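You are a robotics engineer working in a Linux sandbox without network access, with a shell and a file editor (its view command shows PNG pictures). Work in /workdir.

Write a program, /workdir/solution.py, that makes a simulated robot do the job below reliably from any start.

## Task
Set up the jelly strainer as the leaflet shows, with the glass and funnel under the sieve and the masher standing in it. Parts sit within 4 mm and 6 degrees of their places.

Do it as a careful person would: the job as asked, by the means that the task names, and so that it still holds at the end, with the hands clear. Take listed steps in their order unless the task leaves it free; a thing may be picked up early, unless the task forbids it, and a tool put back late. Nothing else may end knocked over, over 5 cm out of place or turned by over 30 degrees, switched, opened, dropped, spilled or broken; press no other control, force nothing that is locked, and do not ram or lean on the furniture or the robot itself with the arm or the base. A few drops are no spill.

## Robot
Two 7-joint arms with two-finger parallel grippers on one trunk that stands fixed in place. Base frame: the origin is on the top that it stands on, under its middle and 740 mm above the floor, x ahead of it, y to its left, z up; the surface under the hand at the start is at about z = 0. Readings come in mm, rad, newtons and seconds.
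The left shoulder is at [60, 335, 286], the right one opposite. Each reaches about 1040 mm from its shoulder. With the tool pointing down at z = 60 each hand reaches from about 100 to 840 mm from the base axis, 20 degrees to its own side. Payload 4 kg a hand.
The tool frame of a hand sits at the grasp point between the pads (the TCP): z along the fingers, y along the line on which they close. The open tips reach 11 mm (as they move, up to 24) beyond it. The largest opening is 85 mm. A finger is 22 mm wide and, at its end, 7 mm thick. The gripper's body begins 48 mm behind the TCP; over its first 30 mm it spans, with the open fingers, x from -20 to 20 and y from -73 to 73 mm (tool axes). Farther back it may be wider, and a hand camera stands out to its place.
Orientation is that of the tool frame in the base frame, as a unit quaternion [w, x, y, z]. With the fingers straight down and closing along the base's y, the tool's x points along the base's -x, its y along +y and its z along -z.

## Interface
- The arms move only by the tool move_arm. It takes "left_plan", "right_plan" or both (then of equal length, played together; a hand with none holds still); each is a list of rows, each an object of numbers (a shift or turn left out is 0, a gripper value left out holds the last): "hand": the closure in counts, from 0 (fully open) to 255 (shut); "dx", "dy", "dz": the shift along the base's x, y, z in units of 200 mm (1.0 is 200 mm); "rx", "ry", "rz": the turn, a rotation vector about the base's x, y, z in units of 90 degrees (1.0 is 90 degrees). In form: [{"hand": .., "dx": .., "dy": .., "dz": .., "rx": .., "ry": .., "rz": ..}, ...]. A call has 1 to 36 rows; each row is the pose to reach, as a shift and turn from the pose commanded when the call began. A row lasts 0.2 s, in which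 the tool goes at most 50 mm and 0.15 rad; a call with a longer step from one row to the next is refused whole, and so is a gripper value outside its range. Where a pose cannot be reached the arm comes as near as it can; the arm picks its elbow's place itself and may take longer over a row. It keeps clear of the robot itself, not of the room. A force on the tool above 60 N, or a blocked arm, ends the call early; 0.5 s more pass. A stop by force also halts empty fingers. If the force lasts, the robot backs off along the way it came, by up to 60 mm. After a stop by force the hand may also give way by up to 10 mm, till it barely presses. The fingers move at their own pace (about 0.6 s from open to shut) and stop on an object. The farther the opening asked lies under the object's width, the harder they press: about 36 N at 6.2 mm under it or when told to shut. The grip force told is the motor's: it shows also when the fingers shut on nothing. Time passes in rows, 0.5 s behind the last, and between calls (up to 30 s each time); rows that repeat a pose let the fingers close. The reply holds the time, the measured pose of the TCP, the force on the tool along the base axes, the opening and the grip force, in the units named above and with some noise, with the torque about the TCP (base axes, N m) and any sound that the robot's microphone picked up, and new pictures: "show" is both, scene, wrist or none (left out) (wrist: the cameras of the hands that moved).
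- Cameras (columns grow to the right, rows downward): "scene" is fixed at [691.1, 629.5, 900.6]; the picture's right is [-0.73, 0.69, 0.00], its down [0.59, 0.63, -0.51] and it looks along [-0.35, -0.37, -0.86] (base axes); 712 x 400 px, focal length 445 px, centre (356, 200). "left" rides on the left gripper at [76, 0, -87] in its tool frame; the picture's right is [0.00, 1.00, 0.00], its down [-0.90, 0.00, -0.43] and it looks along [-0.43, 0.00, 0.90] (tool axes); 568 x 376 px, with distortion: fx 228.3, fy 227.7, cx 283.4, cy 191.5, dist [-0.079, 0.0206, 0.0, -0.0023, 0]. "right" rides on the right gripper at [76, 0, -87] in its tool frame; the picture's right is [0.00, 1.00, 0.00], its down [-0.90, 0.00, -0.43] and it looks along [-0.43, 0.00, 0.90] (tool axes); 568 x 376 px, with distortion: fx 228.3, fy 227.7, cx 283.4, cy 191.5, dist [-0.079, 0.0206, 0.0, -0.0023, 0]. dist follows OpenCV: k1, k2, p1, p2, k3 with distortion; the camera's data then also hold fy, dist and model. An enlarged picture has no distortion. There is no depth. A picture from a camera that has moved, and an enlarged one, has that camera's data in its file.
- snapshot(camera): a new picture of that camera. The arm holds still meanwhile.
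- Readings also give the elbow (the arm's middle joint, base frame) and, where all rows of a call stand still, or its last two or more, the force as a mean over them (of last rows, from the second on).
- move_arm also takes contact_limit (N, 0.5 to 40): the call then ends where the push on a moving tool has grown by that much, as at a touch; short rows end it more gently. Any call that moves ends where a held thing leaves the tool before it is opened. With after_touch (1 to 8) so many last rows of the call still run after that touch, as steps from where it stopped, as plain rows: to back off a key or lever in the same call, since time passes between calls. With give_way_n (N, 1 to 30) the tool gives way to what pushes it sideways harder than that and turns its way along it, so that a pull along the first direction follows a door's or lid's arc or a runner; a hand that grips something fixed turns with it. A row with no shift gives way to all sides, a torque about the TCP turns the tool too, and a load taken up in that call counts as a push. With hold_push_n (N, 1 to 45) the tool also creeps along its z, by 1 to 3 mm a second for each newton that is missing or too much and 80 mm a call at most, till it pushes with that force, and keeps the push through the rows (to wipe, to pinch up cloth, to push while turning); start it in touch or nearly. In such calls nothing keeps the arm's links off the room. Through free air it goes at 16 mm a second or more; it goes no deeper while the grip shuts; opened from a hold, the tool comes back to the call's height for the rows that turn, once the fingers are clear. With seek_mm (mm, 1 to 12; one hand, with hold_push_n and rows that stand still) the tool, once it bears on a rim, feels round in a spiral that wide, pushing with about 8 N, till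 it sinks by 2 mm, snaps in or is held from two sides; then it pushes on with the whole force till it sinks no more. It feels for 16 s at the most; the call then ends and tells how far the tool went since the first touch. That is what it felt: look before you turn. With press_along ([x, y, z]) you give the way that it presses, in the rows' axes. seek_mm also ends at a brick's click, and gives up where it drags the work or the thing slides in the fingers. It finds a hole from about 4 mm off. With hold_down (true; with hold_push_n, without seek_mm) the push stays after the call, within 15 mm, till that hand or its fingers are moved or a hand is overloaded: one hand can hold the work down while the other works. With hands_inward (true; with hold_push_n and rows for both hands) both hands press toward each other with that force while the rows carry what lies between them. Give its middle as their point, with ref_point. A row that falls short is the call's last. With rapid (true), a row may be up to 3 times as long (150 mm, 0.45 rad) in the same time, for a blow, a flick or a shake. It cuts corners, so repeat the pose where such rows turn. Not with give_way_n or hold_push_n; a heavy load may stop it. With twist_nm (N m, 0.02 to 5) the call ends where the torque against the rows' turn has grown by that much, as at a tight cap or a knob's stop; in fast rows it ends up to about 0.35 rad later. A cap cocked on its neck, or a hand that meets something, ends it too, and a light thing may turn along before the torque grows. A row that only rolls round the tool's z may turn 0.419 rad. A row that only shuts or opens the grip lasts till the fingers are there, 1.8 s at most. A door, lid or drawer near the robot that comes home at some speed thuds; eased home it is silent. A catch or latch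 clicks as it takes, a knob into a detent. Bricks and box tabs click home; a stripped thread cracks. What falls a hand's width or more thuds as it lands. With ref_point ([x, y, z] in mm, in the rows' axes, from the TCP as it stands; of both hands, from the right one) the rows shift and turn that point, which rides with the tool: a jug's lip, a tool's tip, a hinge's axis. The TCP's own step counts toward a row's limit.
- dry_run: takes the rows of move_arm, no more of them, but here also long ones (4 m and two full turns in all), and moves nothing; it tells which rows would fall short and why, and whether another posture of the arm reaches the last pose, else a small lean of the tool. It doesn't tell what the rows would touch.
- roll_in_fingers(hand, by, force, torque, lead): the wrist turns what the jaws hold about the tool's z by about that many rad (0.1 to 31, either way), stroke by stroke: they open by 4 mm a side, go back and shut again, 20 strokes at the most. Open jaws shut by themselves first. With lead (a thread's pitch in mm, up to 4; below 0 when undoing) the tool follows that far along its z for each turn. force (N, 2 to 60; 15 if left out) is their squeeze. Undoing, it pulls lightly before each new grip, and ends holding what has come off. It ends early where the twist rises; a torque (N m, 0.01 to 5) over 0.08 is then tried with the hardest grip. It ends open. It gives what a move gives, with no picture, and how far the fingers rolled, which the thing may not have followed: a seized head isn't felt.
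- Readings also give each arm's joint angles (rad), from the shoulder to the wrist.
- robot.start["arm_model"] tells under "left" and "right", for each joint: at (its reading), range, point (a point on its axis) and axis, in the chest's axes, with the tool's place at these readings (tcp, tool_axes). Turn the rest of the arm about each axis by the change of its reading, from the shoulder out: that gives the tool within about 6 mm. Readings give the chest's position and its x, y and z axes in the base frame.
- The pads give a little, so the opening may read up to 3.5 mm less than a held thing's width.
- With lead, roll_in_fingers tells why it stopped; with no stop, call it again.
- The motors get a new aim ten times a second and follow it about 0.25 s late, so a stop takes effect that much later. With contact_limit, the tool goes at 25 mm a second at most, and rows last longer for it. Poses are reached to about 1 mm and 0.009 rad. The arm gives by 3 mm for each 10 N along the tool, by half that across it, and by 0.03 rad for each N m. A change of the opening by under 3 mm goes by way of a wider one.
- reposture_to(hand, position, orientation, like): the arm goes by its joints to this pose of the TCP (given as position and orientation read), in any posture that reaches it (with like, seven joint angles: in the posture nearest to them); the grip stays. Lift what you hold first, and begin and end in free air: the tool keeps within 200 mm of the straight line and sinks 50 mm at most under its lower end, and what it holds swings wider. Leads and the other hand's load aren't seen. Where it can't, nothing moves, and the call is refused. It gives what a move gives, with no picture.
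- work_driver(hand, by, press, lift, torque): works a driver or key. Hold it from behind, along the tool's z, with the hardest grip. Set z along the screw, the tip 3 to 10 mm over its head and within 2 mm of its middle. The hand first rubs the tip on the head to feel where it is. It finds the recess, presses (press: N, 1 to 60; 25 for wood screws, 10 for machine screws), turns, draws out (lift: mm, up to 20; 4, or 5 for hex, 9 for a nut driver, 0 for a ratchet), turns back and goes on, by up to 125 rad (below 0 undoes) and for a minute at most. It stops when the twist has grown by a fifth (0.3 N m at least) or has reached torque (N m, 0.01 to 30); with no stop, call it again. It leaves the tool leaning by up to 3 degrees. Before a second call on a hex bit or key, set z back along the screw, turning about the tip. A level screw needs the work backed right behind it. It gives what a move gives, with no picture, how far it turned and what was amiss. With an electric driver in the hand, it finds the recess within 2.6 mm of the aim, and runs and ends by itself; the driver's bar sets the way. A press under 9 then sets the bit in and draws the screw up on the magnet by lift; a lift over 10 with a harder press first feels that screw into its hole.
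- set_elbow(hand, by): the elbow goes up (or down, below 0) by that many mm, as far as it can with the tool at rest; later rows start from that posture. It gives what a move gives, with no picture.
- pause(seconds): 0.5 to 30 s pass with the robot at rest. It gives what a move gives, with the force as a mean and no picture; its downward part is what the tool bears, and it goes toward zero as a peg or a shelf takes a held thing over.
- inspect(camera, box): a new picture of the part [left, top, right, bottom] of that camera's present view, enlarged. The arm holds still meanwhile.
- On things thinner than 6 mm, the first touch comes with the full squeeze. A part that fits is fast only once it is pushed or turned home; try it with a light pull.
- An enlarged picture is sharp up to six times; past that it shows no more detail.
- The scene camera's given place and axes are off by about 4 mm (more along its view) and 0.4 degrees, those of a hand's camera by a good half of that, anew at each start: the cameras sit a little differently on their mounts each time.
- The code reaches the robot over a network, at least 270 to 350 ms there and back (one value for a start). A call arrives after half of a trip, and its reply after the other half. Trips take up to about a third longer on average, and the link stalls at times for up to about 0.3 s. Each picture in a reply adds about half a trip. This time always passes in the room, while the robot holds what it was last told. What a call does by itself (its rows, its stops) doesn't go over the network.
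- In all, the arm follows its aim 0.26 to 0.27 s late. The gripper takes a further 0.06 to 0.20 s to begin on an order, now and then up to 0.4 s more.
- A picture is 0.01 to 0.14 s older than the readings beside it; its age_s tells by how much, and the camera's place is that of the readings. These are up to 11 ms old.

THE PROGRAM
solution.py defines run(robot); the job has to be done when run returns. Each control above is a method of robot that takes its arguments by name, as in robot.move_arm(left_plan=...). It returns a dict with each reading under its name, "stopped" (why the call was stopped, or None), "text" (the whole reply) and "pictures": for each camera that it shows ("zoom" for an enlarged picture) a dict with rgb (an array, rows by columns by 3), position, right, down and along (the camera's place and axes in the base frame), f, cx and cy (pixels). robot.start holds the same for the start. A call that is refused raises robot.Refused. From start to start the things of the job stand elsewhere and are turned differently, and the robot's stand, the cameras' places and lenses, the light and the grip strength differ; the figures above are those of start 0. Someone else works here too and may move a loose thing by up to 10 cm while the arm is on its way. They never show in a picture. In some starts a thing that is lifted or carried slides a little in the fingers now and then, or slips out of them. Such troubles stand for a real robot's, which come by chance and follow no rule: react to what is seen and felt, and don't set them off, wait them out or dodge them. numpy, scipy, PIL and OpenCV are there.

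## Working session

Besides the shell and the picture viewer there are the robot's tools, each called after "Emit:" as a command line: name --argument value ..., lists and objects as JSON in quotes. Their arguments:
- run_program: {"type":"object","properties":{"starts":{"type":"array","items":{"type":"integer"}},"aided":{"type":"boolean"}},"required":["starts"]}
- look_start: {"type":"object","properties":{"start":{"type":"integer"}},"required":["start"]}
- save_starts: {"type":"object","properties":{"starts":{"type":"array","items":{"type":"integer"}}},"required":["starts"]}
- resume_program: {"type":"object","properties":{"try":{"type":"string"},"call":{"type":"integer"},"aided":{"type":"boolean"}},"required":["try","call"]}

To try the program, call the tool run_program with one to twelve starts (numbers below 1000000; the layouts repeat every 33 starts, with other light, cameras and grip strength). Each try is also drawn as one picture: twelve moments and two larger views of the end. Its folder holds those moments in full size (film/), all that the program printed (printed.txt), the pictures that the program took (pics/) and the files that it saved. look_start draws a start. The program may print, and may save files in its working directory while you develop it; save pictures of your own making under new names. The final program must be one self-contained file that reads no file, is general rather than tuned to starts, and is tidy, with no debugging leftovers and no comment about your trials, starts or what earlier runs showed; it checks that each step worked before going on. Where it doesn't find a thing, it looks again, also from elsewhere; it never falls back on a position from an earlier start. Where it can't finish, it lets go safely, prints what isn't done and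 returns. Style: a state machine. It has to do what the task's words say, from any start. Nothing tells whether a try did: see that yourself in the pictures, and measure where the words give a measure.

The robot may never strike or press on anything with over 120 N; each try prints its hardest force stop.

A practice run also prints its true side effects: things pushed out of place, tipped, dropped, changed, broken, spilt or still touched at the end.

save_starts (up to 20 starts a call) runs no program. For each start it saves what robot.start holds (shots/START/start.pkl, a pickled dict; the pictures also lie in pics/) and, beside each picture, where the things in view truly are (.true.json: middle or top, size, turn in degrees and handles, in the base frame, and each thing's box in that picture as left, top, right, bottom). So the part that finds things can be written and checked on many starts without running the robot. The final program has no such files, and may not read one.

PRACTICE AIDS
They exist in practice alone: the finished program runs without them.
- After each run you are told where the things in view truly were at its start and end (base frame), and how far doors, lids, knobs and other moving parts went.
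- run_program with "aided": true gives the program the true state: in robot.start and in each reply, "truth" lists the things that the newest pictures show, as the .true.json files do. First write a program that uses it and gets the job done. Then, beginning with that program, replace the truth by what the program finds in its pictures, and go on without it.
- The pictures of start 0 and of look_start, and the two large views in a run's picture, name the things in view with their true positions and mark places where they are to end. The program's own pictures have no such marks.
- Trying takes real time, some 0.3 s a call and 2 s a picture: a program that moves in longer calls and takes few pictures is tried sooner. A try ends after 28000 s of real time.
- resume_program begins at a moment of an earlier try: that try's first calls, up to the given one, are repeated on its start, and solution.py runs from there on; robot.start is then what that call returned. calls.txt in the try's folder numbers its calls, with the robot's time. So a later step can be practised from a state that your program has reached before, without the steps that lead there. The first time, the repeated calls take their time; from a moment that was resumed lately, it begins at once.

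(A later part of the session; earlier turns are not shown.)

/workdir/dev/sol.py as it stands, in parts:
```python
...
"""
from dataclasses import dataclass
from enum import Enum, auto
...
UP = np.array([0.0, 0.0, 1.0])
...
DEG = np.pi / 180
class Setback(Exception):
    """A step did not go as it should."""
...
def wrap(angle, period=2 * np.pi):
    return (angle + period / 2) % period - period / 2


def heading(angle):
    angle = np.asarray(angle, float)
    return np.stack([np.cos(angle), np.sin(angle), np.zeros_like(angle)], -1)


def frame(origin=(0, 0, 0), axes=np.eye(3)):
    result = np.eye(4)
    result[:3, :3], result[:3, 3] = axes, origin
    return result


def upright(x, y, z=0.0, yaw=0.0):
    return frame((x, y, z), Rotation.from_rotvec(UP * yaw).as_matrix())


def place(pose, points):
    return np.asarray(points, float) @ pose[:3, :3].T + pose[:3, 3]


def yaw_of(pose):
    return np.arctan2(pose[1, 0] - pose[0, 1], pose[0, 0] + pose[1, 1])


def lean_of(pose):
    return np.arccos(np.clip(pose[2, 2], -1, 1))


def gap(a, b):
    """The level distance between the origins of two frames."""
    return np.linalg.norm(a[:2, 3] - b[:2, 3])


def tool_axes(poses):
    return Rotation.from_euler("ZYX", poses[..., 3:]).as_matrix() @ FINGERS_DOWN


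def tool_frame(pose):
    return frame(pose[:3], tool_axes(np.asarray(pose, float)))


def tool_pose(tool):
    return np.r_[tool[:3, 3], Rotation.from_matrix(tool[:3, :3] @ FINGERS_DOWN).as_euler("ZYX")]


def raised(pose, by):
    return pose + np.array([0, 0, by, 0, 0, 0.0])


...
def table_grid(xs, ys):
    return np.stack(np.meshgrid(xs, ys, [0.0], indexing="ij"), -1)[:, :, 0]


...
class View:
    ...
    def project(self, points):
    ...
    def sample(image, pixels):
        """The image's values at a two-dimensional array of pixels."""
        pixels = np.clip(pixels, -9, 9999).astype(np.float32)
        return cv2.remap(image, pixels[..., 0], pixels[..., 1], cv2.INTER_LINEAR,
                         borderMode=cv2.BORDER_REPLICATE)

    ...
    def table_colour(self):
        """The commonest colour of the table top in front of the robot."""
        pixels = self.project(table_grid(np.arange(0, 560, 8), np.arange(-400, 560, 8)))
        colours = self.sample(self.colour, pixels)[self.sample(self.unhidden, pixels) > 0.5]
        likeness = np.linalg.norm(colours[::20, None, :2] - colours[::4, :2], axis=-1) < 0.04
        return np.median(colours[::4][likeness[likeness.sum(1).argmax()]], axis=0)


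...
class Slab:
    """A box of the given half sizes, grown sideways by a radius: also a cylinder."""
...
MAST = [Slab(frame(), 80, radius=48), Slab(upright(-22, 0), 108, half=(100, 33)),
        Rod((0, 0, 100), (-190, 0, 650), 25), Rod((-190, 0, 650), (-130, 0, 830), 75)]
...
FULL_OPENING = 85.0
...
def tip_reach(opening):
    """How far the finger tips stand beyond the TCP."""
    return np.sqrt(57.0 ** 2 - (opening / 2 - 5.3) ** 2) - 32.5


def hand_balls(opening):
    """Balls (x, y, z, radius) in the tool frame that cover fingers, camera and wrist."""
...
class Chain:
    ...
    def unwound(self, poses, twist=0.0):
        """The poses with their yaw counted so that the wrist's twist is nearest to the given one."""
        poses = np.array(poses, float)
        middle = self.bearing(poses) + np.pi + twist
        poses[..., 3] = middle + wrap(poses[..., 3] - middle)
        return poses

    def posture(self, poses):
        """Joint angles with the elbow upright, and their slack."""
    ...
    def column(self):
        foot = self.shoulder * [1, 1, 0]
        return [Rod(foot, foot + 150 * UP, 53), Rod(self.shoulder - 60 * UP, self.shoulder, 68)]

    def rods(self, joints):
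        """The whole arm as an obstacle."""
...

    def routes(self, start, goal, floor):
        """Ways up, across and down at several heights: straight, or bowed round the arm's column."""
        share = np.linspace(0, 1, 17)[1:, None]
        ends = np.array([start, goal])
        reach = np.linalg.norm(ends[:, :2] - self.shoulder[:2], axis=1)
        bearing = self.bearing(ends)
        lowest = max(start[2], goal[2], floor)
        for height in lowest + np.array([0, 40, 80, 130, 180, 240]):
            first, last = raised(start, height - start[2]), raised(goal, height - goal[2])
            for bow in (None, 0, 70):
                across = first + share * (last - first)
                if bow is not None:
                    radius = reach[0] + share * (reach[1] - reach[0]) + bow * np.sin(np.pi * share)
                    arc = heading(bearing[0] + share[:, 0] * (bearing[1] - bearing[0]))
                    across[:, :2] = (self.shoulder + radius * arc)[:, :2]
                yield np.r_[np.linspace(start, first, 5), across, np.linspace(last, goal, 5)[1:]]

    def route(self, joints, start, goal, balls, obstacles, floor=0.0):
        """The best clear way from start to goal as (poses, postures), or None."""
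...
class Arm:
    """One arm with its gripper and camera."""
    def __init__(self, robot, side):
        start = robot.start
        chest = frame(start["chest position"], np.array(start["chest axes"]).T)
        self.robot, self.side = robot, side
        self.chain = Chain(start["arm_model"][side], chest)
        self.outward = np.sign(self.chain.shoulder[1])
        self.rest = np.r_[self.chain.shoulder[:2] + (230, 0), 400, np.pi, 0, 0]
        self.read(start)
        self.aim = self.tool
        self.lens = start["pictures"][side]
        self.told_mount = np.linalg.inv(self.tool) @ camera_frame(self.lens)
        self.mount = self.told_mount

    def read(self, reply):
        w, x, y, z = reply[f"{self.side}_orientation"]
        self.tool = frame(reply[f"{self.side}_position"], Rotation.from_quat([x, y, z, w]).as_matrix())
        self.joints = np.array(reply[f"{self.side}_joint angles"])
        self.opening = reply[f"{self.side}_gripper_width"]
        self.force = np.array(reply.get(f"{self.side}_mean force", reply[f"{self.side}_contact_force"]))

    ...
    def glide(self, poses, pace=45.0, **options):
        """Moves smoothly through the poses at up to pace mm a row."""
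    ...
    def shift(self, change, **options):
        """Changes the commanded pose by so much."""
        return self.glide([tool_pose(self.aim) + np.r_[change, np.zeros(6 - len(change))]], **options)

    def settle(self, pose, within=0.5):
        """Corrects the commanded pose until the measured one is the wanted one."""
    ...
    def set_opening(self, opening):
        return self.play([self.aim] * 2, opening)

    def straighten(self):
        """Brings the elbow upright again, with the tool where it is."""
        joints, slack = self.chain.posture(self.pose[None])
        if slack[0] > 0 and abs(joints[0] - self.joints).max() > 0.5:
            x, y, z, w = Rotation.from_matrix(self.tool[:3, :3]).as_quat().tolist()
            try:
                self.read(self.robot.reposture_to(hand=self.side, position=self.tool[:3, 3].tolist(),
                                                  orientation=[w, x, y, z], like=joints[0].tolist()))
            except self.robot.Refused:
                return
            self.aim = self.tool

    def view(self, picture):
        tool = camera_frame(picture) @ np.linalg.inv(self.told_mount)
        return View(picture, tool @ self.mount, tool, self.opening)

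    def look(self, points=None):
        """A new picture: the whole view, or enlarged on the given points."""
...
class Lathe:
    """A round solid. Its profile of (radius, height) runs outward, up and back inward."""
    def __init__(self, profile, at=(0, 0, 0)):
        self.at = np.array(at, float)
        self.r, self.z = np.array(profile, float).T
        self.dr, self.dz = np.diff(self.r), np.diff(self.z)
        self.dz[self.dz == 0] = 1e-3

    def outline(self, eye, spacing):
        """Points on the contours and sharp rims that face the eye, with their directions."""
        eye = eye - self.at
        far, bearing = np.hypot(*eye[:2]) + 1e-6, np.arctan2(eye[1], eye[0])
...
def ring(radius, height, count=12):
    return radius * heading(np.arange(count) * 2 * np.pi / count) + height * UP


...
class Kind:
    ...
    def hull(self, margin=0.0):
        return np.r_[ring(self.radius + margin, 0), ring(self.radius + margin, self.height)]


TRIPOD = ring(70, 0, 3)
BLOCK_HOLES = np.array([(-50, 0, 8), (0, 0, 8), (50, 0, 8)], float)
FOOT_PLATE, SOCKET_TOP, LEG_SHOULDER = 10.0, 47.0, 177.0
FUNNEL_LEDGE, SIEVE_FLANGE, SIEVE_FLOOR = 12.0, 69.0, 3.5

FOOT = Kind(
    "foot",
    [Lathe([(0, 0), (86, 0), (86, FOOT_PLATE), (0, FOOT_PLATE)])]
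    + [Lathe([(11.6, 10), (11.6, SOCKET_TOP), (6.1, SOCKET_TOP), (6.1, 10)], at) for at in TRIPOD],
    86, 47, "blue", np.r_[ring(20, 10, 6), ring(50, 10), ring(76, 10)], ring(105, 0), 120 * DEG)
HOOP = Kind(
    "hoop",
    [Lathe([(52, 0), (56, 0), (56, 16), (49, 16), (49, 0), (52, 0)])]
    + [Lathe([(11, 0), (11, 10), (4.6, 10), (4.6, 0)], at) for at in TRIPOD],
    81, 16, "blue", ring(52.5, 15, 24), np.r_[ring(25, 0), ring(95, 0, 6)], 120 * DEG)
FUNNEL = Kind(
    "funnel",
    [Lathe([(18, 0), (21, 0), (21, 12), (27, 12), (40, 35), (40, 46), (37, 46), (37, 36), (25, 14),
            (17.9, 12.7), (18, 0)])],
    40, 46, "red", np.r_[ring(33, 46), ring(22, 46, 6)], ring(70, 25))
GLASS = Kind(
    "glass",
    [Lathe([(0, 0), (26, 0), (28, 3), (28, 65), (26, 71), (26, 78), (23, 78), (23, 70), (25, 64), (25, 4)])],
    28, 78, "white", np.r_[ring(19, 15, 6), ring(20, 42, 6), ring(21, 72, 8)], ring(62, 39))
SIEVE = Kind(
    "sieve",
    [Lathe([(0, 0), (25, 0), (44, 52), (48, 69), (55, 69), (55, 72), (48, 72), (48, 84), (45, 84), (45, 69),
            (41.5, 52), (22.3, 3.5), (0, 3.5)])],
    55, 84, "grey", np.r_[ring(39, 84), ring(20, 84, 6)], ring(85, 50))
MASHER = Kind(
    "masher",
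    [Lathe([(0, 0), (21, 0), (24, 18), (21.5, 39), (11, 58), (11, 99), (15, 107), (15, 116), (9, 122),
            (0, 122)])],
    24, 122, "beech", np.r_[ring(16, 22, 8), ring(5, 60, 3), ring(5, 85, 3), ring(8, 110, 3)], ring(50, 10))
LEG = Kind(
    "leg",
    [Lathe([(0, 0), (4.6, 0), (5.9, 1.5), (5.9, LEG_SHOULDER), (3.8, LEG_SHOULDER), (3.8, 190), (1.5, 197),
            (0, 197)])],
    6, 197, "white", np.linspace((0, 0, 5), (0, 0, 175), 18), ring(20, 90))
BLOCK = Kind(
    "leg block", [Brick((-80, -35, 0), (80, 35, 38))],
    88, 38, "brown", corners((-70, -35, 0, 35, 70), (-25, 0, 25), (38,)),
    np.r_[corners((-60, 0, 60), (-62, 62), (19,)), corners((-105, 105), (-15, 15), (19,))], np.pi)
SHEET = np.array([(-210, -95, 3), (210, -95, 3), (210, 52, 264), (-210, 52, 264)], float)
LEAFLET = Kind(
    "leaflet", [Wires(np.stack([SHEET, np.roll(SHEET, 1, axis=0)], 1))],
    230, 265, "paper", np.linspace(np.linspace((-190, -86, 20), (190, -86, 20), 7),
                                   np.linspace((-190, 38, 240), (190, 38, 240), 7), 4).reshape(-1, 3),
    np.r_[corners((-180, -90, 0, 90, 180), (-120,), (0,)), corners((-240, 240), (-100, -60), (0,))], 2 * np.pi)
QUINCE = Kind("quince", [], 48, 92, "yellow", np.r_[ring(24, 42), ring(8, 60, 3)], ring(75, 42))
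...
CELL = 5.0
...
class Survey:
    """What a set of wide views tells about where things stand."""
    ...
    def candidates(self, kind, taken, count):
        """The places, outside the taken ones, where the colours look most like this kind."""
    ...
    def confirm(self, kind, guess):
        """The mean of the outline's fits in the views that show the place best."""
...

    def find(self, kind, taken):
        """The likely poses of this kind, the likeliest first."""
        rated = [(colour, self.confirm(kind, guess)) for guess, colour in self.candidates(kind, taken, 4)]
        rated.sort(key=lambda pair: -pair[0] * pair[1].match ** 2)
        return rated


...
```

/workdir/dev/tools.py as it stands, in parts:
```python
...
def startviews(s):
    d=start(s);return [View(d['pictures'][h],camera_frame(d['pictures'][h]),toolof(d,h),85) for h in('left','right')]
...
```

View /workdir/v/a.png

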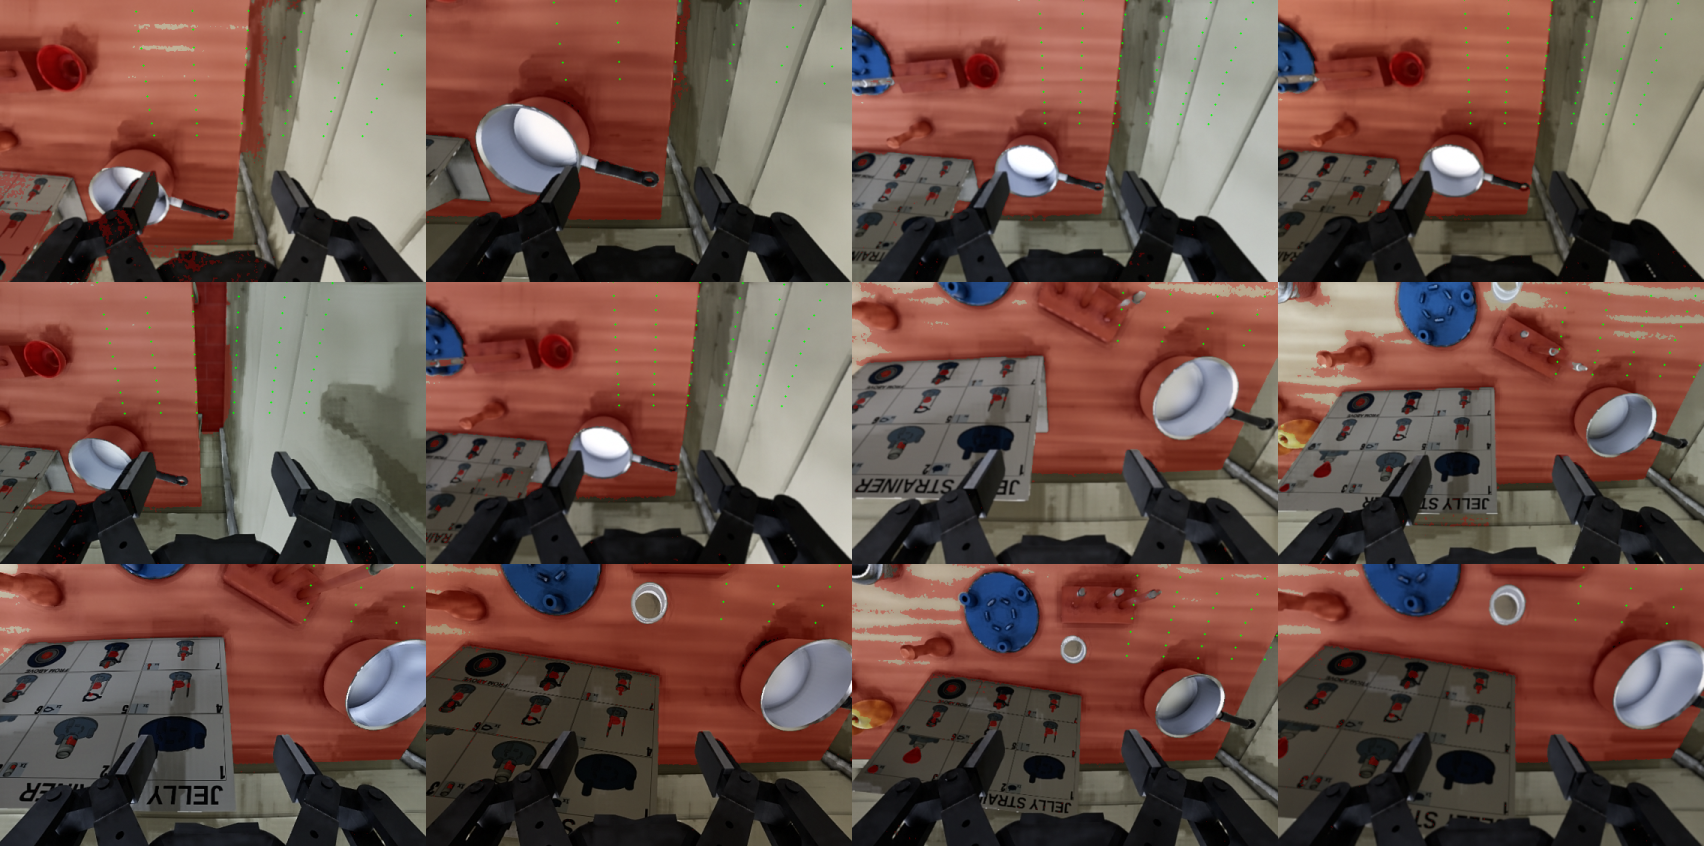

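```bash
cd /workdir && python - <<'E'
p='src/f_find.py';s=open(p).read()
a=s.index("    def find(self")
s=s[:a]+'''    def find(self, kind, taken, doubted):
        """The likeliest pose of this kind, or None. Each doubt about a place halves its rating."""
        best, best_rating = None, 0.01
        for guess, colour in self.candidates(kind, taken, 4):
            fit = self.confirm(kind, guess)
            rating = colour * fit.match ** 2 / 2 ** sum(gap(fit.pose, pose) < 25 for pose in doubted)
            if rating > best_rating:
                best, best_rating = fit.pose, rating
        return best

    def wall(self, outward):
        """How far to this side the table meets a wall; infinite if none is in sight."""
        strip = table_grid(np.arange(120, 450, CELL), outward * np.arange(200, 1000, CELL))
        seen = warm = wood = np.zeros(strip.shape[:2], bool)
        for view in self.views:
            pixels = view.project(strip)
            shown = view.sample(view.unhidden, pixels) > 0.5
            redness = view.sample(view.colour, pixels)[..., 0] - view.table_colour[0]
            seen, warm = seen | shown, warm | shown & (redness > -0.045)
            wood = wood | shown & (abs(redness - 0.04) < 0.085)
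        seen, warm, wood = (cells.sum(0).reshape(-1, 4).mean(1) * CELL for cells in (seen, warm, wood))
        bands = np.flatnonzero(seen >= 100)
        last_warm, last_wood = (bands[some[bands] > 0.1 * seen[bands]].max(initial=-1) for some in (warm, wood))
        return 200 + 4 * CELL * (last_wood + 1) if (bands > last_warm).sum() >= 3 else np.inf
'''
open(p,'w').write(s)

p='src/d_shapes.py';s=open(p).read()
s=s.replace('''        self.dz[self.dz == 0] = 1e-3
''','''        self.dz[self.dz == 0] = 1e-3

    def shifted(self, by):
        return Lathe(np.c_[self.r, self.z], self.at + by)
''')
s=s.replace('''self.height)]


TRIPOD''','''self.height)]

    @cached_property
    def skin(self):
        """Points all over a thing that is made of round solids."""
        rings = [piece.at + ring(r, z, int(r / 4) + 1) for piece in self.pieces
                 for r0, z0, dr, dz in zip(piece.r, piece.z, piece.dr, piece.dz) if dz > 0.1
                 for r, z in np.linspace((r0, z0), (r0 + dr, z0 + dz), int(dz / 20) + 1, endpoint=False)]
        return np.concatenate(rings)


TRIPOD''')
open(p,'w').write(s)

p='src/c_motion.py';s=open(p).read()
s=s.replace('''    def routes(self, start''','''    def strain(self, poses, rises, balls, obstacles):
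        """How awkward each pose is at the worst of these heights over it; infinite if it won't do."""
        joints, slack = self.posture(np.concatenate([raised(poses, rise) for rise in rises]))
        room, reached = np.zeros(len(slack)), slack > 0.035
        if reached.any():
            room[reached] = self.room(joints[reached], balls, obstacles)
        cost = 2000 * np.maximum(0.16 - slack, 0) + 6 * np.maximum(30 - room, 0)
        return np.where(room > 3, cost, np.inf).reshape(len(rises), -1).max(0)

    def routes(self, start''')
s=s.replace('''        self.rest = np.r_[self.chain.shoulder[:2] + (230, 0), 400, np.pi, 0, 0]
''','''        self.rests = [np.r_[(self.chain.shoulder + 230 * heading(bearing))[:2], 400, np.pi + bearing, 0, 0]
                      for bearing in self.outward * np.array([0, 35, 70, 100]) * DEG]
''')
s=s.replace("        self.mount = self.told_mount\n","        self.mount, self.calibrated = self.told_mount, False\n")
open(p,'w').write(s)
E
cat > src/g_bench.py <<'E'


# ---------------------------------------------------------------- the leaflet's steps

@dataclass(frozen=True, eq=False)
class Grip:
    """Where the pads take an upright part."""
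    height: float
    width: float
    opening: float       # on the way there and away
    radius: float = 0.0  # of the rim that they pinch; 0 if they span the part
    beyond: float = 0.0  # how far beyond the TCP they touch

    def tools(self):
        """The frames, in the part's own, that the tool may have."""
        sides = (90 * DEG, -90 * DEG) if self.radius else (90 * DEG,)
        for tilt in np.array([0, 12, -12, 24, -24, 34, -34]) * DEG:
            height = self.height + (7 * abs(np.sin(tilt)) if self.radius else 0)
            for side in sides:
                yield tool_frame([-self.radius, 0, height, side, tilt, 0]) @ frame(-self.beyond * UP)


@dataclass(frozen=True, eq=False)
class Step:
    kind: Kind
    grip: Grip
    seat: np.ndarray     # where its underside belongs, in the foot's frame
    depth: float         # how far it goes in
    inside: Kind = None  # the part on which it is centred


GLASS_SEAT = FOOT_PLATE * UP
FUNNEL_SEAT = GLASS_SEAT + (GLASS.height - FUNNEL_LEDGE) * UP
HOOP_SEAT = (FOOT_PLATE + LEG_SHOULDER) * UP
SIEVE_SEAT = HOOP_SEAT + (HOOP.height - SIEVE_FLANGE) * UP
STEPS = [
    Step(GLASS, Grip(52, 56, 80), GLASS_SEAT, 8),
    Step(FUNNEL, Grip(36, 80, 85), FUNNEL_SEAT, FUNNEL_LEDGE, GLASS),
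    *(Step(LEG, Grip(160, 12, 36), socket + FOOT_PLATE * UP, SOCKET_TOP - FOOT_PLATE) for socket in TRIPOD),
    Step(HOOP, Grip(10, 7, 28, 52.5, 17), HOOP_SEAT, LEG.height - LEG_SHOULDER),
    Step(SIEVE, Grip(79.5, 3, 22, 46.5, 19), SIEVE_SEAT, SIEVE_FLANGE + 4, HOOP),
    Step(MASHER, Grip(110, 30, 55), SIEVE_SEAT + SIEVE_FLOOR * UP, SIEVE.height - SIEVE_FLOOR, SIEVE),
]


def alike(kind, pose):
    """The poses in which a thing of this kind looks as it does in the given one."""
    return [pose @ upright(0, 0, 0, turn) for turn in np.arange(0, 2 * np.pi - 0.01, kind.period or 15 * DEG)]


def load_balls(kind, held):
    return np.c_[place(held, kind.skin), np.full(len(kind.skin), 3.0)]


class Bench:
    """What is known of the things on the table."""

    def __init__(self):
        self.poses = {}                       # of the things that stand by themselves, by kind
        self.doubted = defaultdict(list)      # where a closer look did not show a kind
        self.stocked = list(BLOCK_HOLES)      # the holes of the block that hold a leg
        self.built = {}                       # for each step done, its part's place in the foot's frame
        self.quinces, self.walls = [], []

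    def wanted(self):
        """The kinds that have to be found, the plainest first."""
        needed = {FOOT} | {BLOCK if step.kind is LEG else step.kind for step in STEPS if step not in self.built}
        return [kind for kind in (FOOT, HOOP, FUNNEL, BLOCK, SIEVE, GLASS, MASHER) if kind in needed]

    def take_stock(self, survey, columns, in_hand):
        """Finds everything anew. Returns the kinds that are missing."""
        taken = MAST[:1] + columns
        self.quinces = [Slab(pose, QUINCE.height, radius=QUINCE.radius)
                        for pose, colour in survey.candidates(QUINCE, taken, 4) if colour > 0.4]
        missing = []
        for kind in self.wanted() + [LEAFLET]:
            pose = None if kind is in_hand else survey.find(kind, taken + self.quinces, self.doubted[kind])
            if pose is not None:
                if kind in (FOOT, BLOCK) and kind in self.poses:
                    pose = min(alike(kind, pose), key=lambda one: abs(wrap(yaw_of(one) - yaw_of(self.poses[kind]))))
                self.poses[kind] = pose
                taken = taken + self.solids(kind)
            elif kind not in (LEAFLET, in_hand):
                missing.append(kind)
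        self.walls = []
        for outward in (1, -1):
            distance = max(survey.wall(outward), *(outward * pose[1, 3] + 250 for pose in self.poses.values()), 0)
            if np.isfinite(distance):
                self.walls += [Slab(upright(0, outward * (distance + 200)), 2000, (2000, 200)),
                               Slab(upright(0, outward * distance, 600), 1400, (2000, 130))]
        return missing

    def solids(self, kind):
        pose = self.poses[kind]
        if kind is LEAFLET:
            slope = Rotation.from_rotvec((-np.arctan2(*(SHEET[2] - SHEET[1])[1:]), 0, 0)).as_matrix()
            return [Slab(pose @ frame((0, SHEET[0, 1], 0), slope), 305, (225, 6)),
                    Slab(pose @ upright(0, 70), kind.height, (225, 30))]
        if kind is BLOCK:
            return [Slab(pose, kind.height, (80, 35))] + [
                Slab(pose @ frame(hole), LEG.height, radius=LEG.radius) for hole in self.stocked]
        if kind is FOOT:
            return ([Slab(pose, FOOT_PLATE, radius=kind.radius)]
                    + [Slab(pose @ frame(socket), SOCKET_TOP, radius=12) for socket in TRIPOD]
                    + [Slab(pose @ frame(at), step.kind.height, radius=min(step.kind.radius, 56))
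                       for step, at in self.built.items()])
        return [Slab(pose, kind.height, radius=kind.radius)]

    def obstacles(self, but=None):
        return MAST + self.walls + self.quinces + [
            solid for kind in self.poses if kind is not but for solid in self.solids(kind)]

    def built_pieces(self):
        return [piece.shifted(at) for step, at in self.built.items() for piece in step.kind.pieces]

    def block_pieces(self):
        return BLOCK.pieces + [LEG.pieces[0].shifted(hole) for hole in self.stocked]

    def seat(self, step):
        """The pose in which a step's part belongs."""
        centres = [at for done, at in self.built.items() if done.kind is step.inside] or [step.seat]
        return self.poses[FOOT] @ upright(*centres[0][:2], step.seat[2])
E
cat > src/h_job.py <<'E'


# ---------------------------------------------------------------- the job

class State(Enum):
    SURVEY = auto()
    CALIBRATE = auto()
    APPROACH = auto()
    GRASP = auto()
    CARRY = auto()
    INSERT = auto()
    RELEASE = auto()
    CHECK = auto()
    RECOVER = auto()
    FINISH = auto()
    DONE = auto()


class Lost(Setback):
    """A thing is not where it was last seen."""


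GOOD_MATCH = 0.45
HOVER = 14.0


class Job:
    """The state machine. Each state is a method that returns the next state."""

    def __init__(self, robot):
        self.robot, self.bench = robot, Bench()
        self.arms = [Arm(robot, side) for side in ("left", "right")]
        self.views = [arm.view(arm.lens) for arm in self.arms]
        self.free_arms = [arm for arm in self.arms
                          if Survey(self.views).wall(arm.outward) > abs(arm.chain.shoulder[1]) + 200]
        self.arm = self.arms[0]  # the one at work
        self.grip = None         # the frame that its tool is to have in the part's
        self.held = None         # the part's frame in the tool's, while it is held
        self.setbacks = []       # since the last step that was done

    @property
    def step(self):
        return next((step for step in STEPS if step not in self.bench.built), None)

    def run(self):
        state = State.SURVEY
        while state is not State.DONE:
            try:
                state = getattr(self, state.name.lower())()
            except (Setback, self.robot.Refused) as setback:
                print(f"{state.name.lower()}: {setback}")
                self.setbacks.append(setback)
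                state = (State.DONE if state is State.FINISH else
                         State.RECOVER if len(self.setbacks) < 4 else State.FINISH)

    # ------------------------------------------------------------ moving about

    def other(self, arm):
        return self.arms[arm is self.arms[0]]

    def balls(self, arm):
        if arm is self.arm and self.held is not None:
            return np.r_[hand_balls(arm.opening), load_balls(self.step.kind, self.held)]
        return hand_balls(arm.opening)

    def obstacles(self, arm, but=None):
        other = self.other(arm)
        return self.bench.obstacles(but) + other.chain.rods(other.joints)

    def travel(self, arm, goals, opening=None):
        """Goes to the first of the goals to which there is a clear way, and returns that goal."""
        balls, obstacles = self.balls(arm), self.obstacles(arm)
        for straightened in (False, True):
            if straightened and not arm.straighten():
                break
            for goal in goals:
                way = arm.chain.route(arm.joints, arm.pose, goal, balls, obstacles, balls[:, 2].max() + 110)
                if way is not None:
                    trouble = arm.glide(way[0], opening=opening)
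                    if trouble:
                        raise Setback(trouble)
                    return goal
        raise Setback(f"the {arm.side} arm has no clear way")

    def parking(self, arm, work):
        """The resting pose and posture that keep this arm well away from the places of work."""
        if arm not in self.free_arms:
            return arm.pose, arm.joints
        rests = np.array(arm.rests)
        away = np.min([np.linalg.norm(rests[:, :2] - pose[:2, 3], axis=1) for pose in work], axis=0)
        allowed = np.isfinite(arm.chain.strain(rests, [0], hand_balls(FULL_OPENING), self.bench.walls))
        best = np.argmax(np.minimum(away, 300) * allowed)
        return rests[best], arm.chain.posture(rests)[0][best]

    def park(self, arm, work):
        pose = self.parking(arm, work)[0]
        if np.linalg.norm(pose[:3] - arm.pose[:3]) > 10:
            self.travel(arm, [pose])

    def vantages(self, arm, point, distance, used=()):
        """Poses from which the camera faces the point, the easiest and least like the used ones first."""
        poses = np.array([(0, 0, 0, yaw, pitch, 0) for yaw in np.arange(0, 360, 20) * DEG
                          for pitch in np.array([-10, 5, 20, 35]) * DEG])
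        poses[:, :3] = point - tool_axes(poses) @ place(arm.mount, distance * UP)
        cost = arm.chain.strain(poses, [-15, 0], self.balls(arm), self.obstacles(arm)) + 100 * abs(poses[:, 4] - 0.2)
        for pose in used:
            cost += 100 * np.cos(poses[:, 3] - pose[3])
        return [poses[i] for i in np.argsort(cost)[:6] if np.isfinite(cost[i])]

    def picks(self, arm, part):
        """The ways in which this arm can both take the part and seat it, as (cost, tool frame)."""
        step, seat, other = self.step, self.bench.seat(self.step), self.other(arm)
        obstacles = self.bench.obstacles(step.kind) + other.chain.rods(self.parking(other, [part, seat])[1])
        balls, found = hand_balls(step.grip.opening), []
        for grip in step.grip.tools():
            takes, puts = (arm.chain.unwound([tool_pose(pose @ grip) for pose in alike(step.kind, where)])
                           for where in (part, seat))
            take = arm.chain.strain(takes, [0, 90], balls, obstacles)
            put = arm.chain.strain(puts, [0, max(step.depth + HOVER, 70)], balls, obstacles)
            cost = take + (put + 20 * abs(takes[:, None, 3] - puts[:, 3])).min(1) + 500 * abs(takes[:, 4])
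            found += [(cost[i], tool_frame(takes[i])) for i in np.flatnonzero(np.isfinite(cost))]
        return sorted(found, key=lambda pick: pick[0])

    def over(self, part, tool, clear):
        """The tool's pose, raised until the finger tips are clear of the part's top."""
        top = place(part, self.step.kind.hull())[:, 2].max()
        return raised(tool_pose(tool), top + clear + tip_reach(self.step.grip.opening) - tool[2, 3])

    # ------------------------------------------------------------ looking

    def locate(self, kind, view, pieces, spread, others=()):
        """Measures a thing that is near where it was last seen."""
        fit = fit_outline([view], pieces, self.bench.poses[kind], spread, others=others)
        if fit.match < GOOD_MATCH:
            self.bench.doubted[kind].append(self.bench.poses[kind])
            raise Lost(f"the {kind.name} is not where it was")
        self.bench.poses[kind] = fit.pose
        return fit.pose

    def sight_part(self, spread):
        """Measures the part that is to be taken."""
        kind, poses = self.step.kind, self.bench.poses
        view = self.arm.look(place(poses[kind], kind.hull(2 * spread + 6)))
        lean, others = (0.01, [(BLOCK.pieces, poses[BLOCK])]) if kind is LEG else (0, [])
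        return self.locate(kind, view, kind.pieces, (spread, spread, 0, lean, lean, kind.period * spread / 24), others)

    def sight_load(self):
        """Measures how the part sits in the fingers, and where the stand is under it."""
        arm, kind, bench = self.arm, self.step.kind, self.bench
        guess = arm.tool @ self.held
        view = arm.look(place(guess, kind.hull(8)))
        firm, slid = (fit_outline([view], kind.pieces, guess, spread, arm.tool) for spread in
                      ((1, 0.7, 0.5, 0.005, 0.01, 0.01), (5, 1, 6, 0.02, 0.1, 0.03)))
        fit = slid if slid.match > firm.match + 0.06 else firm
        if fit.match < GOOD_MATCH:
            raise Setback(f"the {kind.name} cannot be made out in the fingers")
        self.held = np.linalg.inv(arm.tool) @ fit.pose
        view = arm.look(place(bench.poses[FOOT], np.r_[FOOT.hull(5), ring(75, self.step.seat[2] + self.step.depth)]))
        self.locate(FOOT, view, FOOT.pieces + bench.built_pieces(), (2, 2, 0, 0, 0, 0.02), [(kind.pieces, fit.pose)])

    def holds(self):
        return abs(self.arm.opening - self.step.grip.width) < min(4, 0.6 * self.step.grip.width)

    def seated_poses(self):
        """The tool's poses that would seat the held part, the nearest to its present one first."""
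        poses = [tool_pose(seat @ np.linalg.inv(self.held))
                 for seat in alike(self.step.kind, self.level_with_load(self.bench.seat(self.step)))]
        return np.array(sorted(poses, key=lambda pose: abs(wrap(pose[3] - self.arm.pose[3]))))

    def level_with_load(self, seat):
        """A round part's seat, turned as the part is now."""
        return seat if self.step.kind.period else upright(*seat[:3, 3], yaw_of(self.arm.tool @ self.held))

    # ------------------------------------------------------------ the states

    def survey(self):
        """Looks over the table from both sides and finds the things on it."""
        for arm in sorted(self.free_arms, key=lambda one: one.pose[1] * one.outward):
            aside = 60 * (len(self.setbacks) % 3)
            for pose in ((450, arm.outward * (220 + aside), 400, np.pi, 25 * DEG, 0),
                         (230 + aside, arm.outward * 130, 380, np.pi, 0, 0), arm.rests[0]):
                with suppress(Setback):
                    self.travel(arm, [np.array(pose, float)])
                    self.views.append(arm.look())
        survey, self.views = Survey(self.views), []
        columns = [arm.chain.column()[0] for arm in self.arms]
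        missing = self.bench.take_stock(survey, columns, None if self.held is None else self.step.kind)
        if missing:
            raise Lost("not found: " + ", ".join(kind.name for kind in missing))
        return State.CALIBRATE if self.held is None else State.CARRY

    def calibrate(self):
        """Finds out how each hand's camera sits on its mount, from three views of the foot."""
        poses = self.bench.poses
        for arm in self.free_arms:
            if arm.calibrated or self.bench.built:
                continue
            self.arm, used, views = arm, [], []
            self.park(self.other(arm), [poses[FOOT]])
            for distance in (290, 210, 210):
                vantages = self.vantages(arm, poses[FOOT][:3, 3] + 30 * UP, distance, used)
                if vantages:
                    used.append(self.travel(arm, vantages))
                    arm.rest()
                    views.append(arm.look(place(poses[FOOT], FOOT.hull(10))))
                    poses[FOOT] = fit_outline(views[-1:], FOOT.pieces, poses[FOOT], (8, 8, 0, 0, 0, 0.6)).pose
            if len(views) > 1:
                mount, foot, miss = calibrate(views, arm.mount, poses[FOOT])
                if miss > 0.6:
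                    raise Lost("the views of the foot do not agree")
                arm.mount, arm.calibrated, poses[FOOT] = mount, True, foot
        return State.APPROACH

    def approach(self):
        """Chooses the arm and the grip for the next part, and measures the part from above it."""
        step, bench = self.step, self.bench
        if step.kind is LEG and LEG not in bench.poses:
            bench.stocked.sort(key=lambda hole: gap(bench.poses[BLOCK] @ frame(hole), bench.poses[FOOT]))
            bench.poses[LEG] = bench.poses[BLOCK] @ frame(bench.stocked.pop(0))
        part = bench.poses[step.kind]
        options = [(self.picks(arm, part), arm) for arm in self.free_arms if arm.calibrated]
        options = [(picks[0][0] + 40 * (arm is not self.arm), picks, arm) for picks, arm in options if picks]
        if not options:
            raise Lost(f"the {step.kind.name} is out of reach")
        _, picks, self.arm = min(options, key=lambda option: option[0])
        self.park(self.other(self.arm), [part, bench.seat(step)])
        hovers = [self.over(part, tool, 30) for _, tool in picks[:12]]
        hover = self.travel(self.arm, hovers, FULL_OPENING)
        self.grip = np.linalg.inv(part) @ next(tool for (_, tool), one in zip(picks, hovers) if one is hover)
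        self.arm.rest()
        self.sight_part(7)
        return State.GRASP

    def grasp(self):
        """Lowers the open fingers round the part, shuts them and lifts it free."""
        arm, step = self.arm, self.step
        part = self.bench.poses[step.kind]
        start = self.over(part, part @ self.grip, 6)
        arm.glide([raised(start, 20), start], opening=step.grip.opening)
        arm.settle(start)
        if arm.shift((0, 0, (part @ self.grip)[2, 3] - start[2]), pace=5, contact_limit=4):
            raise Setback(f"the fingers touched something on their way round the {step.kind.name}")
        part = self.sight_part(2)
        arm.settle(tool_pose(part @ self.grip), 0.7)
        arm.set_opening(0)
        if not self.holds():
            raise Setback(f"the fingers shut to {arm.opening:.1f} mm on the {step.kind.name}")
        self.held = np.linalg.inv(arm.tool) @ self.bench.poses.pop(step.kind)
        trouble = arm.shift((0, 0, 45 if step.kind is LEG else 20), pace=10)
        if trouble or not self.holds():
            raise Setback(trouble or f"the {step.kind.name} slipped out")
        return State.CARRY

    def carry(self):
        """Brings the part over its seat."""
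        arm, step = self.arm, self.step
        poses = arm.chain.unwound(self.seated_poses())
        cost = (arm.chain.strain(poses, [0, max(step.depth + HOVER, 70)], hand_balls(step.grip.opening),
                                 self.obstacles(arm)) + 20 * abs(poses[:, 3] - arm.chain.unwound(arm.pose)[3]))
        self.travel(arm, [raised(poses[i], step.depth + HOVER) for i in np.argsort(cost)[:8] if np.isfinite(cost[i])])
        arm.rest()
        return State.INSERT

    def insert(self):
        """Lines the part up with its seat and lowers it until it bears."""
        arm, step = self.arm, self.step
        if not self.holds():
            raise Setback(f"the {step.kind.name} slipped out")
        self.sight_load()
        seated = self.seated_poses()[0]
        arm.glide([raised(seated, step.depth + HOVER - 2), raised(seated, step.depth + 3)], pace=10)
        arm.settle(raised(seated, step.depth + 3), 0.4)
        arm.shift((0, 0, -step.depth - 5), pace=4, contact_limit=5)
        short = arm.pose[2] - seated[2]
        if short > 2:
            raise Setback(f"the {step.kind.name} stopped {short:.0f} mm short of its seat")
        return State.RELEASE

    def release(self):
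        """Lets go and draws the hand up."""
        arm, step = self.arm, self.step
        part = self.bench.poses[step.kind] = arm.tool @ self.held
        arm.set_opening(step.grip.opening)
        self.held = None
        arm.glide([self.over(part, arm.aim, 20)], pace=20)
        arm.set_opening(FULL_OPENING)
        return State.CHECK

    def check(self):
        """Measures where the part has come to sit."""
        step, bench = self.step, self.bench
        seat = bench.poses[FOOT] @ frame(step.seat)
        view = self.arm.look(place(seat, step.kind.hull(10)))
        fit = fit_outline([view], step.kind.pieces, seat, (2, 2, 2, 0.02, 0.02, 0.02 * bool(step.kind.period)),
                          others=[(FOOT.pieces + bench.built_pieces(), bench.poses[FOOT])])
        middle = step.kind.height / 2 * UP
        error = place(np.linalg.inv(seat) @ fit.pose, middle) - middle
        if fit.match < GOOD_MATCH or np.linalg.norm(error) > 3.5 or lean_of(fit.pose) > 5 * DEG:
            print(f"the {step.kind.name} does not sit right")
        bench.built[step] = step.seat + error * (1, 1, 0)
        del bench.poses[step.kind]
        self.setbacks.clear()
        return State.APPROACH if self.step else State.FINISH

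    def recover(self):
        """Backs off after a setback and decides where to go on."""
        arm = self.arm
        if self.held is not None and self.holds():
            arm.shift((0, 0, 40), pace=10)
            return State.SURVEY if isinstance(self.setbacks[-1], Lost) else State.CARRY
        self.held = None
        arm.set_opening(max(arm.opening, self.step.grip.opening))
        arm.shift((0, 0, np.clip(280 - arm.pose[2], 0, 80)), pace=20)
        arm.set_opening(FULL_OPENING)
        return State.SURVEY

    def finish(self):
        """Draws the hands clear, and tells what is not done."""
        undone = [step.kind.name for step in STEPS if step not in self.bench.built]
        print("Not in place: " + ", ".join(undone) if undone else "The strainer is set up.")
        self.park(self.arm, [self.bench.poses[FOOT]])
        return State.DONE


def run(robot):
    Job(robot).run()
E
python - <<'E'
p='/workdir/src/a_head.py';s=open(p).read()
s=s.replace("from dataclasses","from collections import defaultdict\nfrom contextlib import suppress\nfrom dataclasses");open(p,'w').write(s)
p='/workdir/src/c_motion.py';s=open(p).read()
a=s.index("    def straighten");b=s.index("    def view(")
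s=s[:a]+'''    def rest(self):
        """Lets the arm come to rest, and reads it."""
        self.read(self.robot.pause(seconds=0.5))

    def straighten(self):
        """Brings a leaning elbow upright, with the tool where it is. Tells whether it did."""
        joints, slack = self.chain.posture(self.pose[None])
        if slack[0] <= 0 or abs(joints[0] - self.joints).max() < 0.3:
            return False
        x, y, z, w = Rotation.from_matrix(self.tool[:3, :3]).as_quat().tolist()
        self.read(self.robot.reposture_to(hand=self.side, position=self.tool[:3, 3].tolist(),
                                          orientation=[w, x, y, z], like=joints[0].tolist()))
        self.aim = self.tool
        return True

'''+s[b:]
open(p,'w').write(s)
E
cat > dev/z_debug.py <<'E'


# ---- development logging
import pickle, time as _time, traceback
np.set_printoptions(precision=2, suppress=True, linewidth=200)
_LOG = open('log.txt', 'w'); _S = dict(t=0, n=0, truth=[], fits=[], job=None)
def log(*a): print(f"[{_S['n']} {_S['t']:.0f}]", *a, file=_LOG, flush=True)
class Spy:
    def __init__(s, r): s._r = r; s.start = r.start; s.Refused = r.Refused
    def __getattr__(s, name):
        f = getattr(s._r, name)
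        def g(**k):
            try: r = f(**k)
            except s.Refused as e:
                log('REFUSED', name, e); raise
            _S['n'] += 1; _S['t'] = r.get('time', _S['t'])
            if r.get('truth'): _S['truth'] = r['truth']
            if name in ('move_arm', 'reposture_to', 'set_elbow'):
                h = k.get('hand') or ('left' if 'left_plan' in k else 'right')
                extra = {a: b for a, b in r.items() if 'sound' in a or 'heard' in a}
                log('   ', name[:4], h[0], len(k.get(h + '_plan', [])), {a: b for a, b in k.items() if a in ('contact_limit', 'seek_mm')} or '', r[h + '_position'], 'F', r[h + '_contact_force'], 'w', r[h + '_gripper_width'], r[h + '_grip_force'], 'q', np.array(r[h + '_joint angles']), r['stopped'] or '', extra or '')
                head = r['text'].split('time:')[0].strip()
                if len(head) > 60 and 'as much as was asked' not in head: log('      TEXT', head[:400].replace('\n', ' '))
            return r
        return g
_fit = fit_outline
def fit_outline(views, pieces, guess, spread, pivot=None, others=()):
    f = _fit(views, pieces, guess, spread, pivot, others)
    if 'dist' not in views[0].picture:
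        name = next((k.name for k in (FOOT, HOOP, FUNNEL, GLASS, SIEVE, MASHER, LEG, BLOCK) if k.pieces[0] is pieces[0]), '?')
        d = f.pose @ np.linalg.inv(guess)
        log('  fit', len(_S['fits']), name, f'm{f.match:.2f} n{f.points}', f.pose[:3, 3], 'd', f.pose[:3, 3] - guess[:3, 3], Rotation.from_matrix(d[:3, :3]).as_rotvec() / DEG, f'lean {lean_of(f.pose) / DEG:.1f}')
        v = views[0]; ser = lambda ps: [(type(p).__name__, p.__dict__) for p in ps]
        _S['fits'].append(dict(name=name, call=_S['n'], view=(v.picture, v.camera, v.tool, v.opening), pieces=ser(pieces), guess=guess, spread=spread, pivot=pivot, others=[(ser(p), w) for p, w in others], pose=f.pose, match=f.match, truth=_S['truth']))
    return f
_cal = calibrate
def calibrate(views, mount, guess):
    r = _cal(views, mount, guess); D = np.linalg.inv(mount) @ r[0]
    log('  calib', D[:3, 3], Rotation.from_matrix(D[:3, :3]).as_rotvec() / DEG, r[1][:3, 3], 'miss', round(r[2], 2)); return r
_stock = Bench.take_stock
def _ts(self, survey, *a):
    _S.setdefault('surveys', []).append([(v.picture, v.camera, v.tool, v.opening) for v in survey.views])
    r = _stock(self, survey, *a)
    log('  stock', {k.name: (*p[:2, 3].round().astype(int).tolist(), round(yaw_of(p) / DEG)) for k, p in self.poses.items()}, len(self.quinces), survey.wall(1), survey.wall(-1)); return r
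Bench.take_stock = _ts
def _wrap(name):
    f = getattr(Job, name)
    def g(self):
        log(name.upper(), self.step.kind.name if self.step else '', f'cpu {_time.process_time():.0f}')
        try: return f(self)
        except Setback as e:
            log('SETBACK', e); raise
    setattr(Job, name, g)
for _s in State:
    if _s is not State.DONE: _wrap(_s.name.lower())
def run(robot):
    try:
        _S['job'] = Job(Spy(robot)); _S['job'].run()
    except Exception:
        log(traceback.format_exc()); print(traceback.format_exc()[-600:])
    pickle.dump(dict(fits=_S['fits'], surveys=_S.get('surveys')), open('fits.pkl', 'wb'))
E
cat > dev/build.sh <<'E'
cd /workdir/src; cat [a-y]_*.py > ../dev/sol.py
if [ "$1" = dev ]; then cat ../dev/sol.py ../dev/z_debug.py > ../solution.py; fi
if [ "$1" = final ]; then cp ../dev/sol.py ../solution.py; fi
E
sh dev/build.sh dev; cd dev; python -c "
from tools import *
for s in (3,36,69,102,135,168,4,0,33,21): S=Survey(startviews(s));print(s,S.wall(1),S.wall(-1))
for k in (GLASS,FUNNEL,LEG,HOOP,SIEVE,MASHER): print(len(k.skin))
"; df -h /workdir | tail -1
```

```text
3 460.0 inf
36 420.0 inf
69 420.0 inf
102 420.0 inf
135 500.0 920.0
168 420.0 inf
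4 inf 720.0
0 inf inf
33 inf inf
21 660.0 inf
54
33
22
24
64
45
/dev/vda        252G  1.6G   80G   2% /
```

Emit:
run_program --starts '[7]' --aided true

```text
start 7: the program ran to its end; ended at 189 s after 83 calls; force stops 0; side effects: none; picture: runs/010_start7/film.png
truly, at the start (base frame, mm): strainer foot middle [241.0, 59.0, 24.0], turned -89.0 degrees; strainer leg middle [414.0, 294.0, 107.0], turned -95.0 degrees; strainer leg middle [409.0, 244.0, 107.0], turned -95.0 degrees; strainer leg middle [405.0, 194.0, 107.0], turned -95.0 degrees; jelly glass middle [312.0, 198.0, 39.0], turned 0.0 degrees; jam funnel middle [230.0, 332.0, 23.0], turned 51.0 degrees; sieve hoop middle [185.0, -136.0, 8.0], turned 0.0 degrees; cone sieve middle [271.0, -305.0, 42.0], turned 90.0 degrees; wooden masher middle [407.0, -85.0, 61.0], turned 115.0 degrees; leg block middle [410.0, 244.0, 19.0], turned -95.0 degrees; leaflet middle [632.0, 39.0, 133.0], turned -96.0 degrees; windfall quince middle [603.0, -376.0, 42.0], turned -90.0 degrees; windfall quince middle [521.0, -461.0, 42.0], turned 10.0 degrees
truly, at the end (base frame, mm): strainer foot middle [241.0, 59.0, 24.0], turned -89.0 degrees; strainer leg middle [414.0, 294.0, 107.0], turned -95.0 degrees; strainer leg middle [409.0, 244.0, 107.0], turned -95.0 degrees; strainer leg middle [405.0, 194.0, 107.0], turned -95.0 degrees; jelly glass middle [302.0, 255.0, 39.0], turned 8.0 degrees; jam funnel middle [230.0, 332.0, 23.0], turned 51.0 degrees; sieve hoop middle [185.0, -136.0, 8.0], turned 0.0 degrees; cone sieve middle [271.0, -305.0, 42.0], turned 90.0 degrees; wooden masher middle [407.0, -85.0, 61.0], turned 115.0 degrees; windfall quince middle [521.0, -461.0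, 42.0], turned 10.0 degrees
approach: the glass is not where it was
approach: the right arm has no clear way
approach: the right arm has no clear way
approach: the right arm has no clear way
Not in place: glass, funnel, leg, leg, leg, hoop, sieve, masher
```

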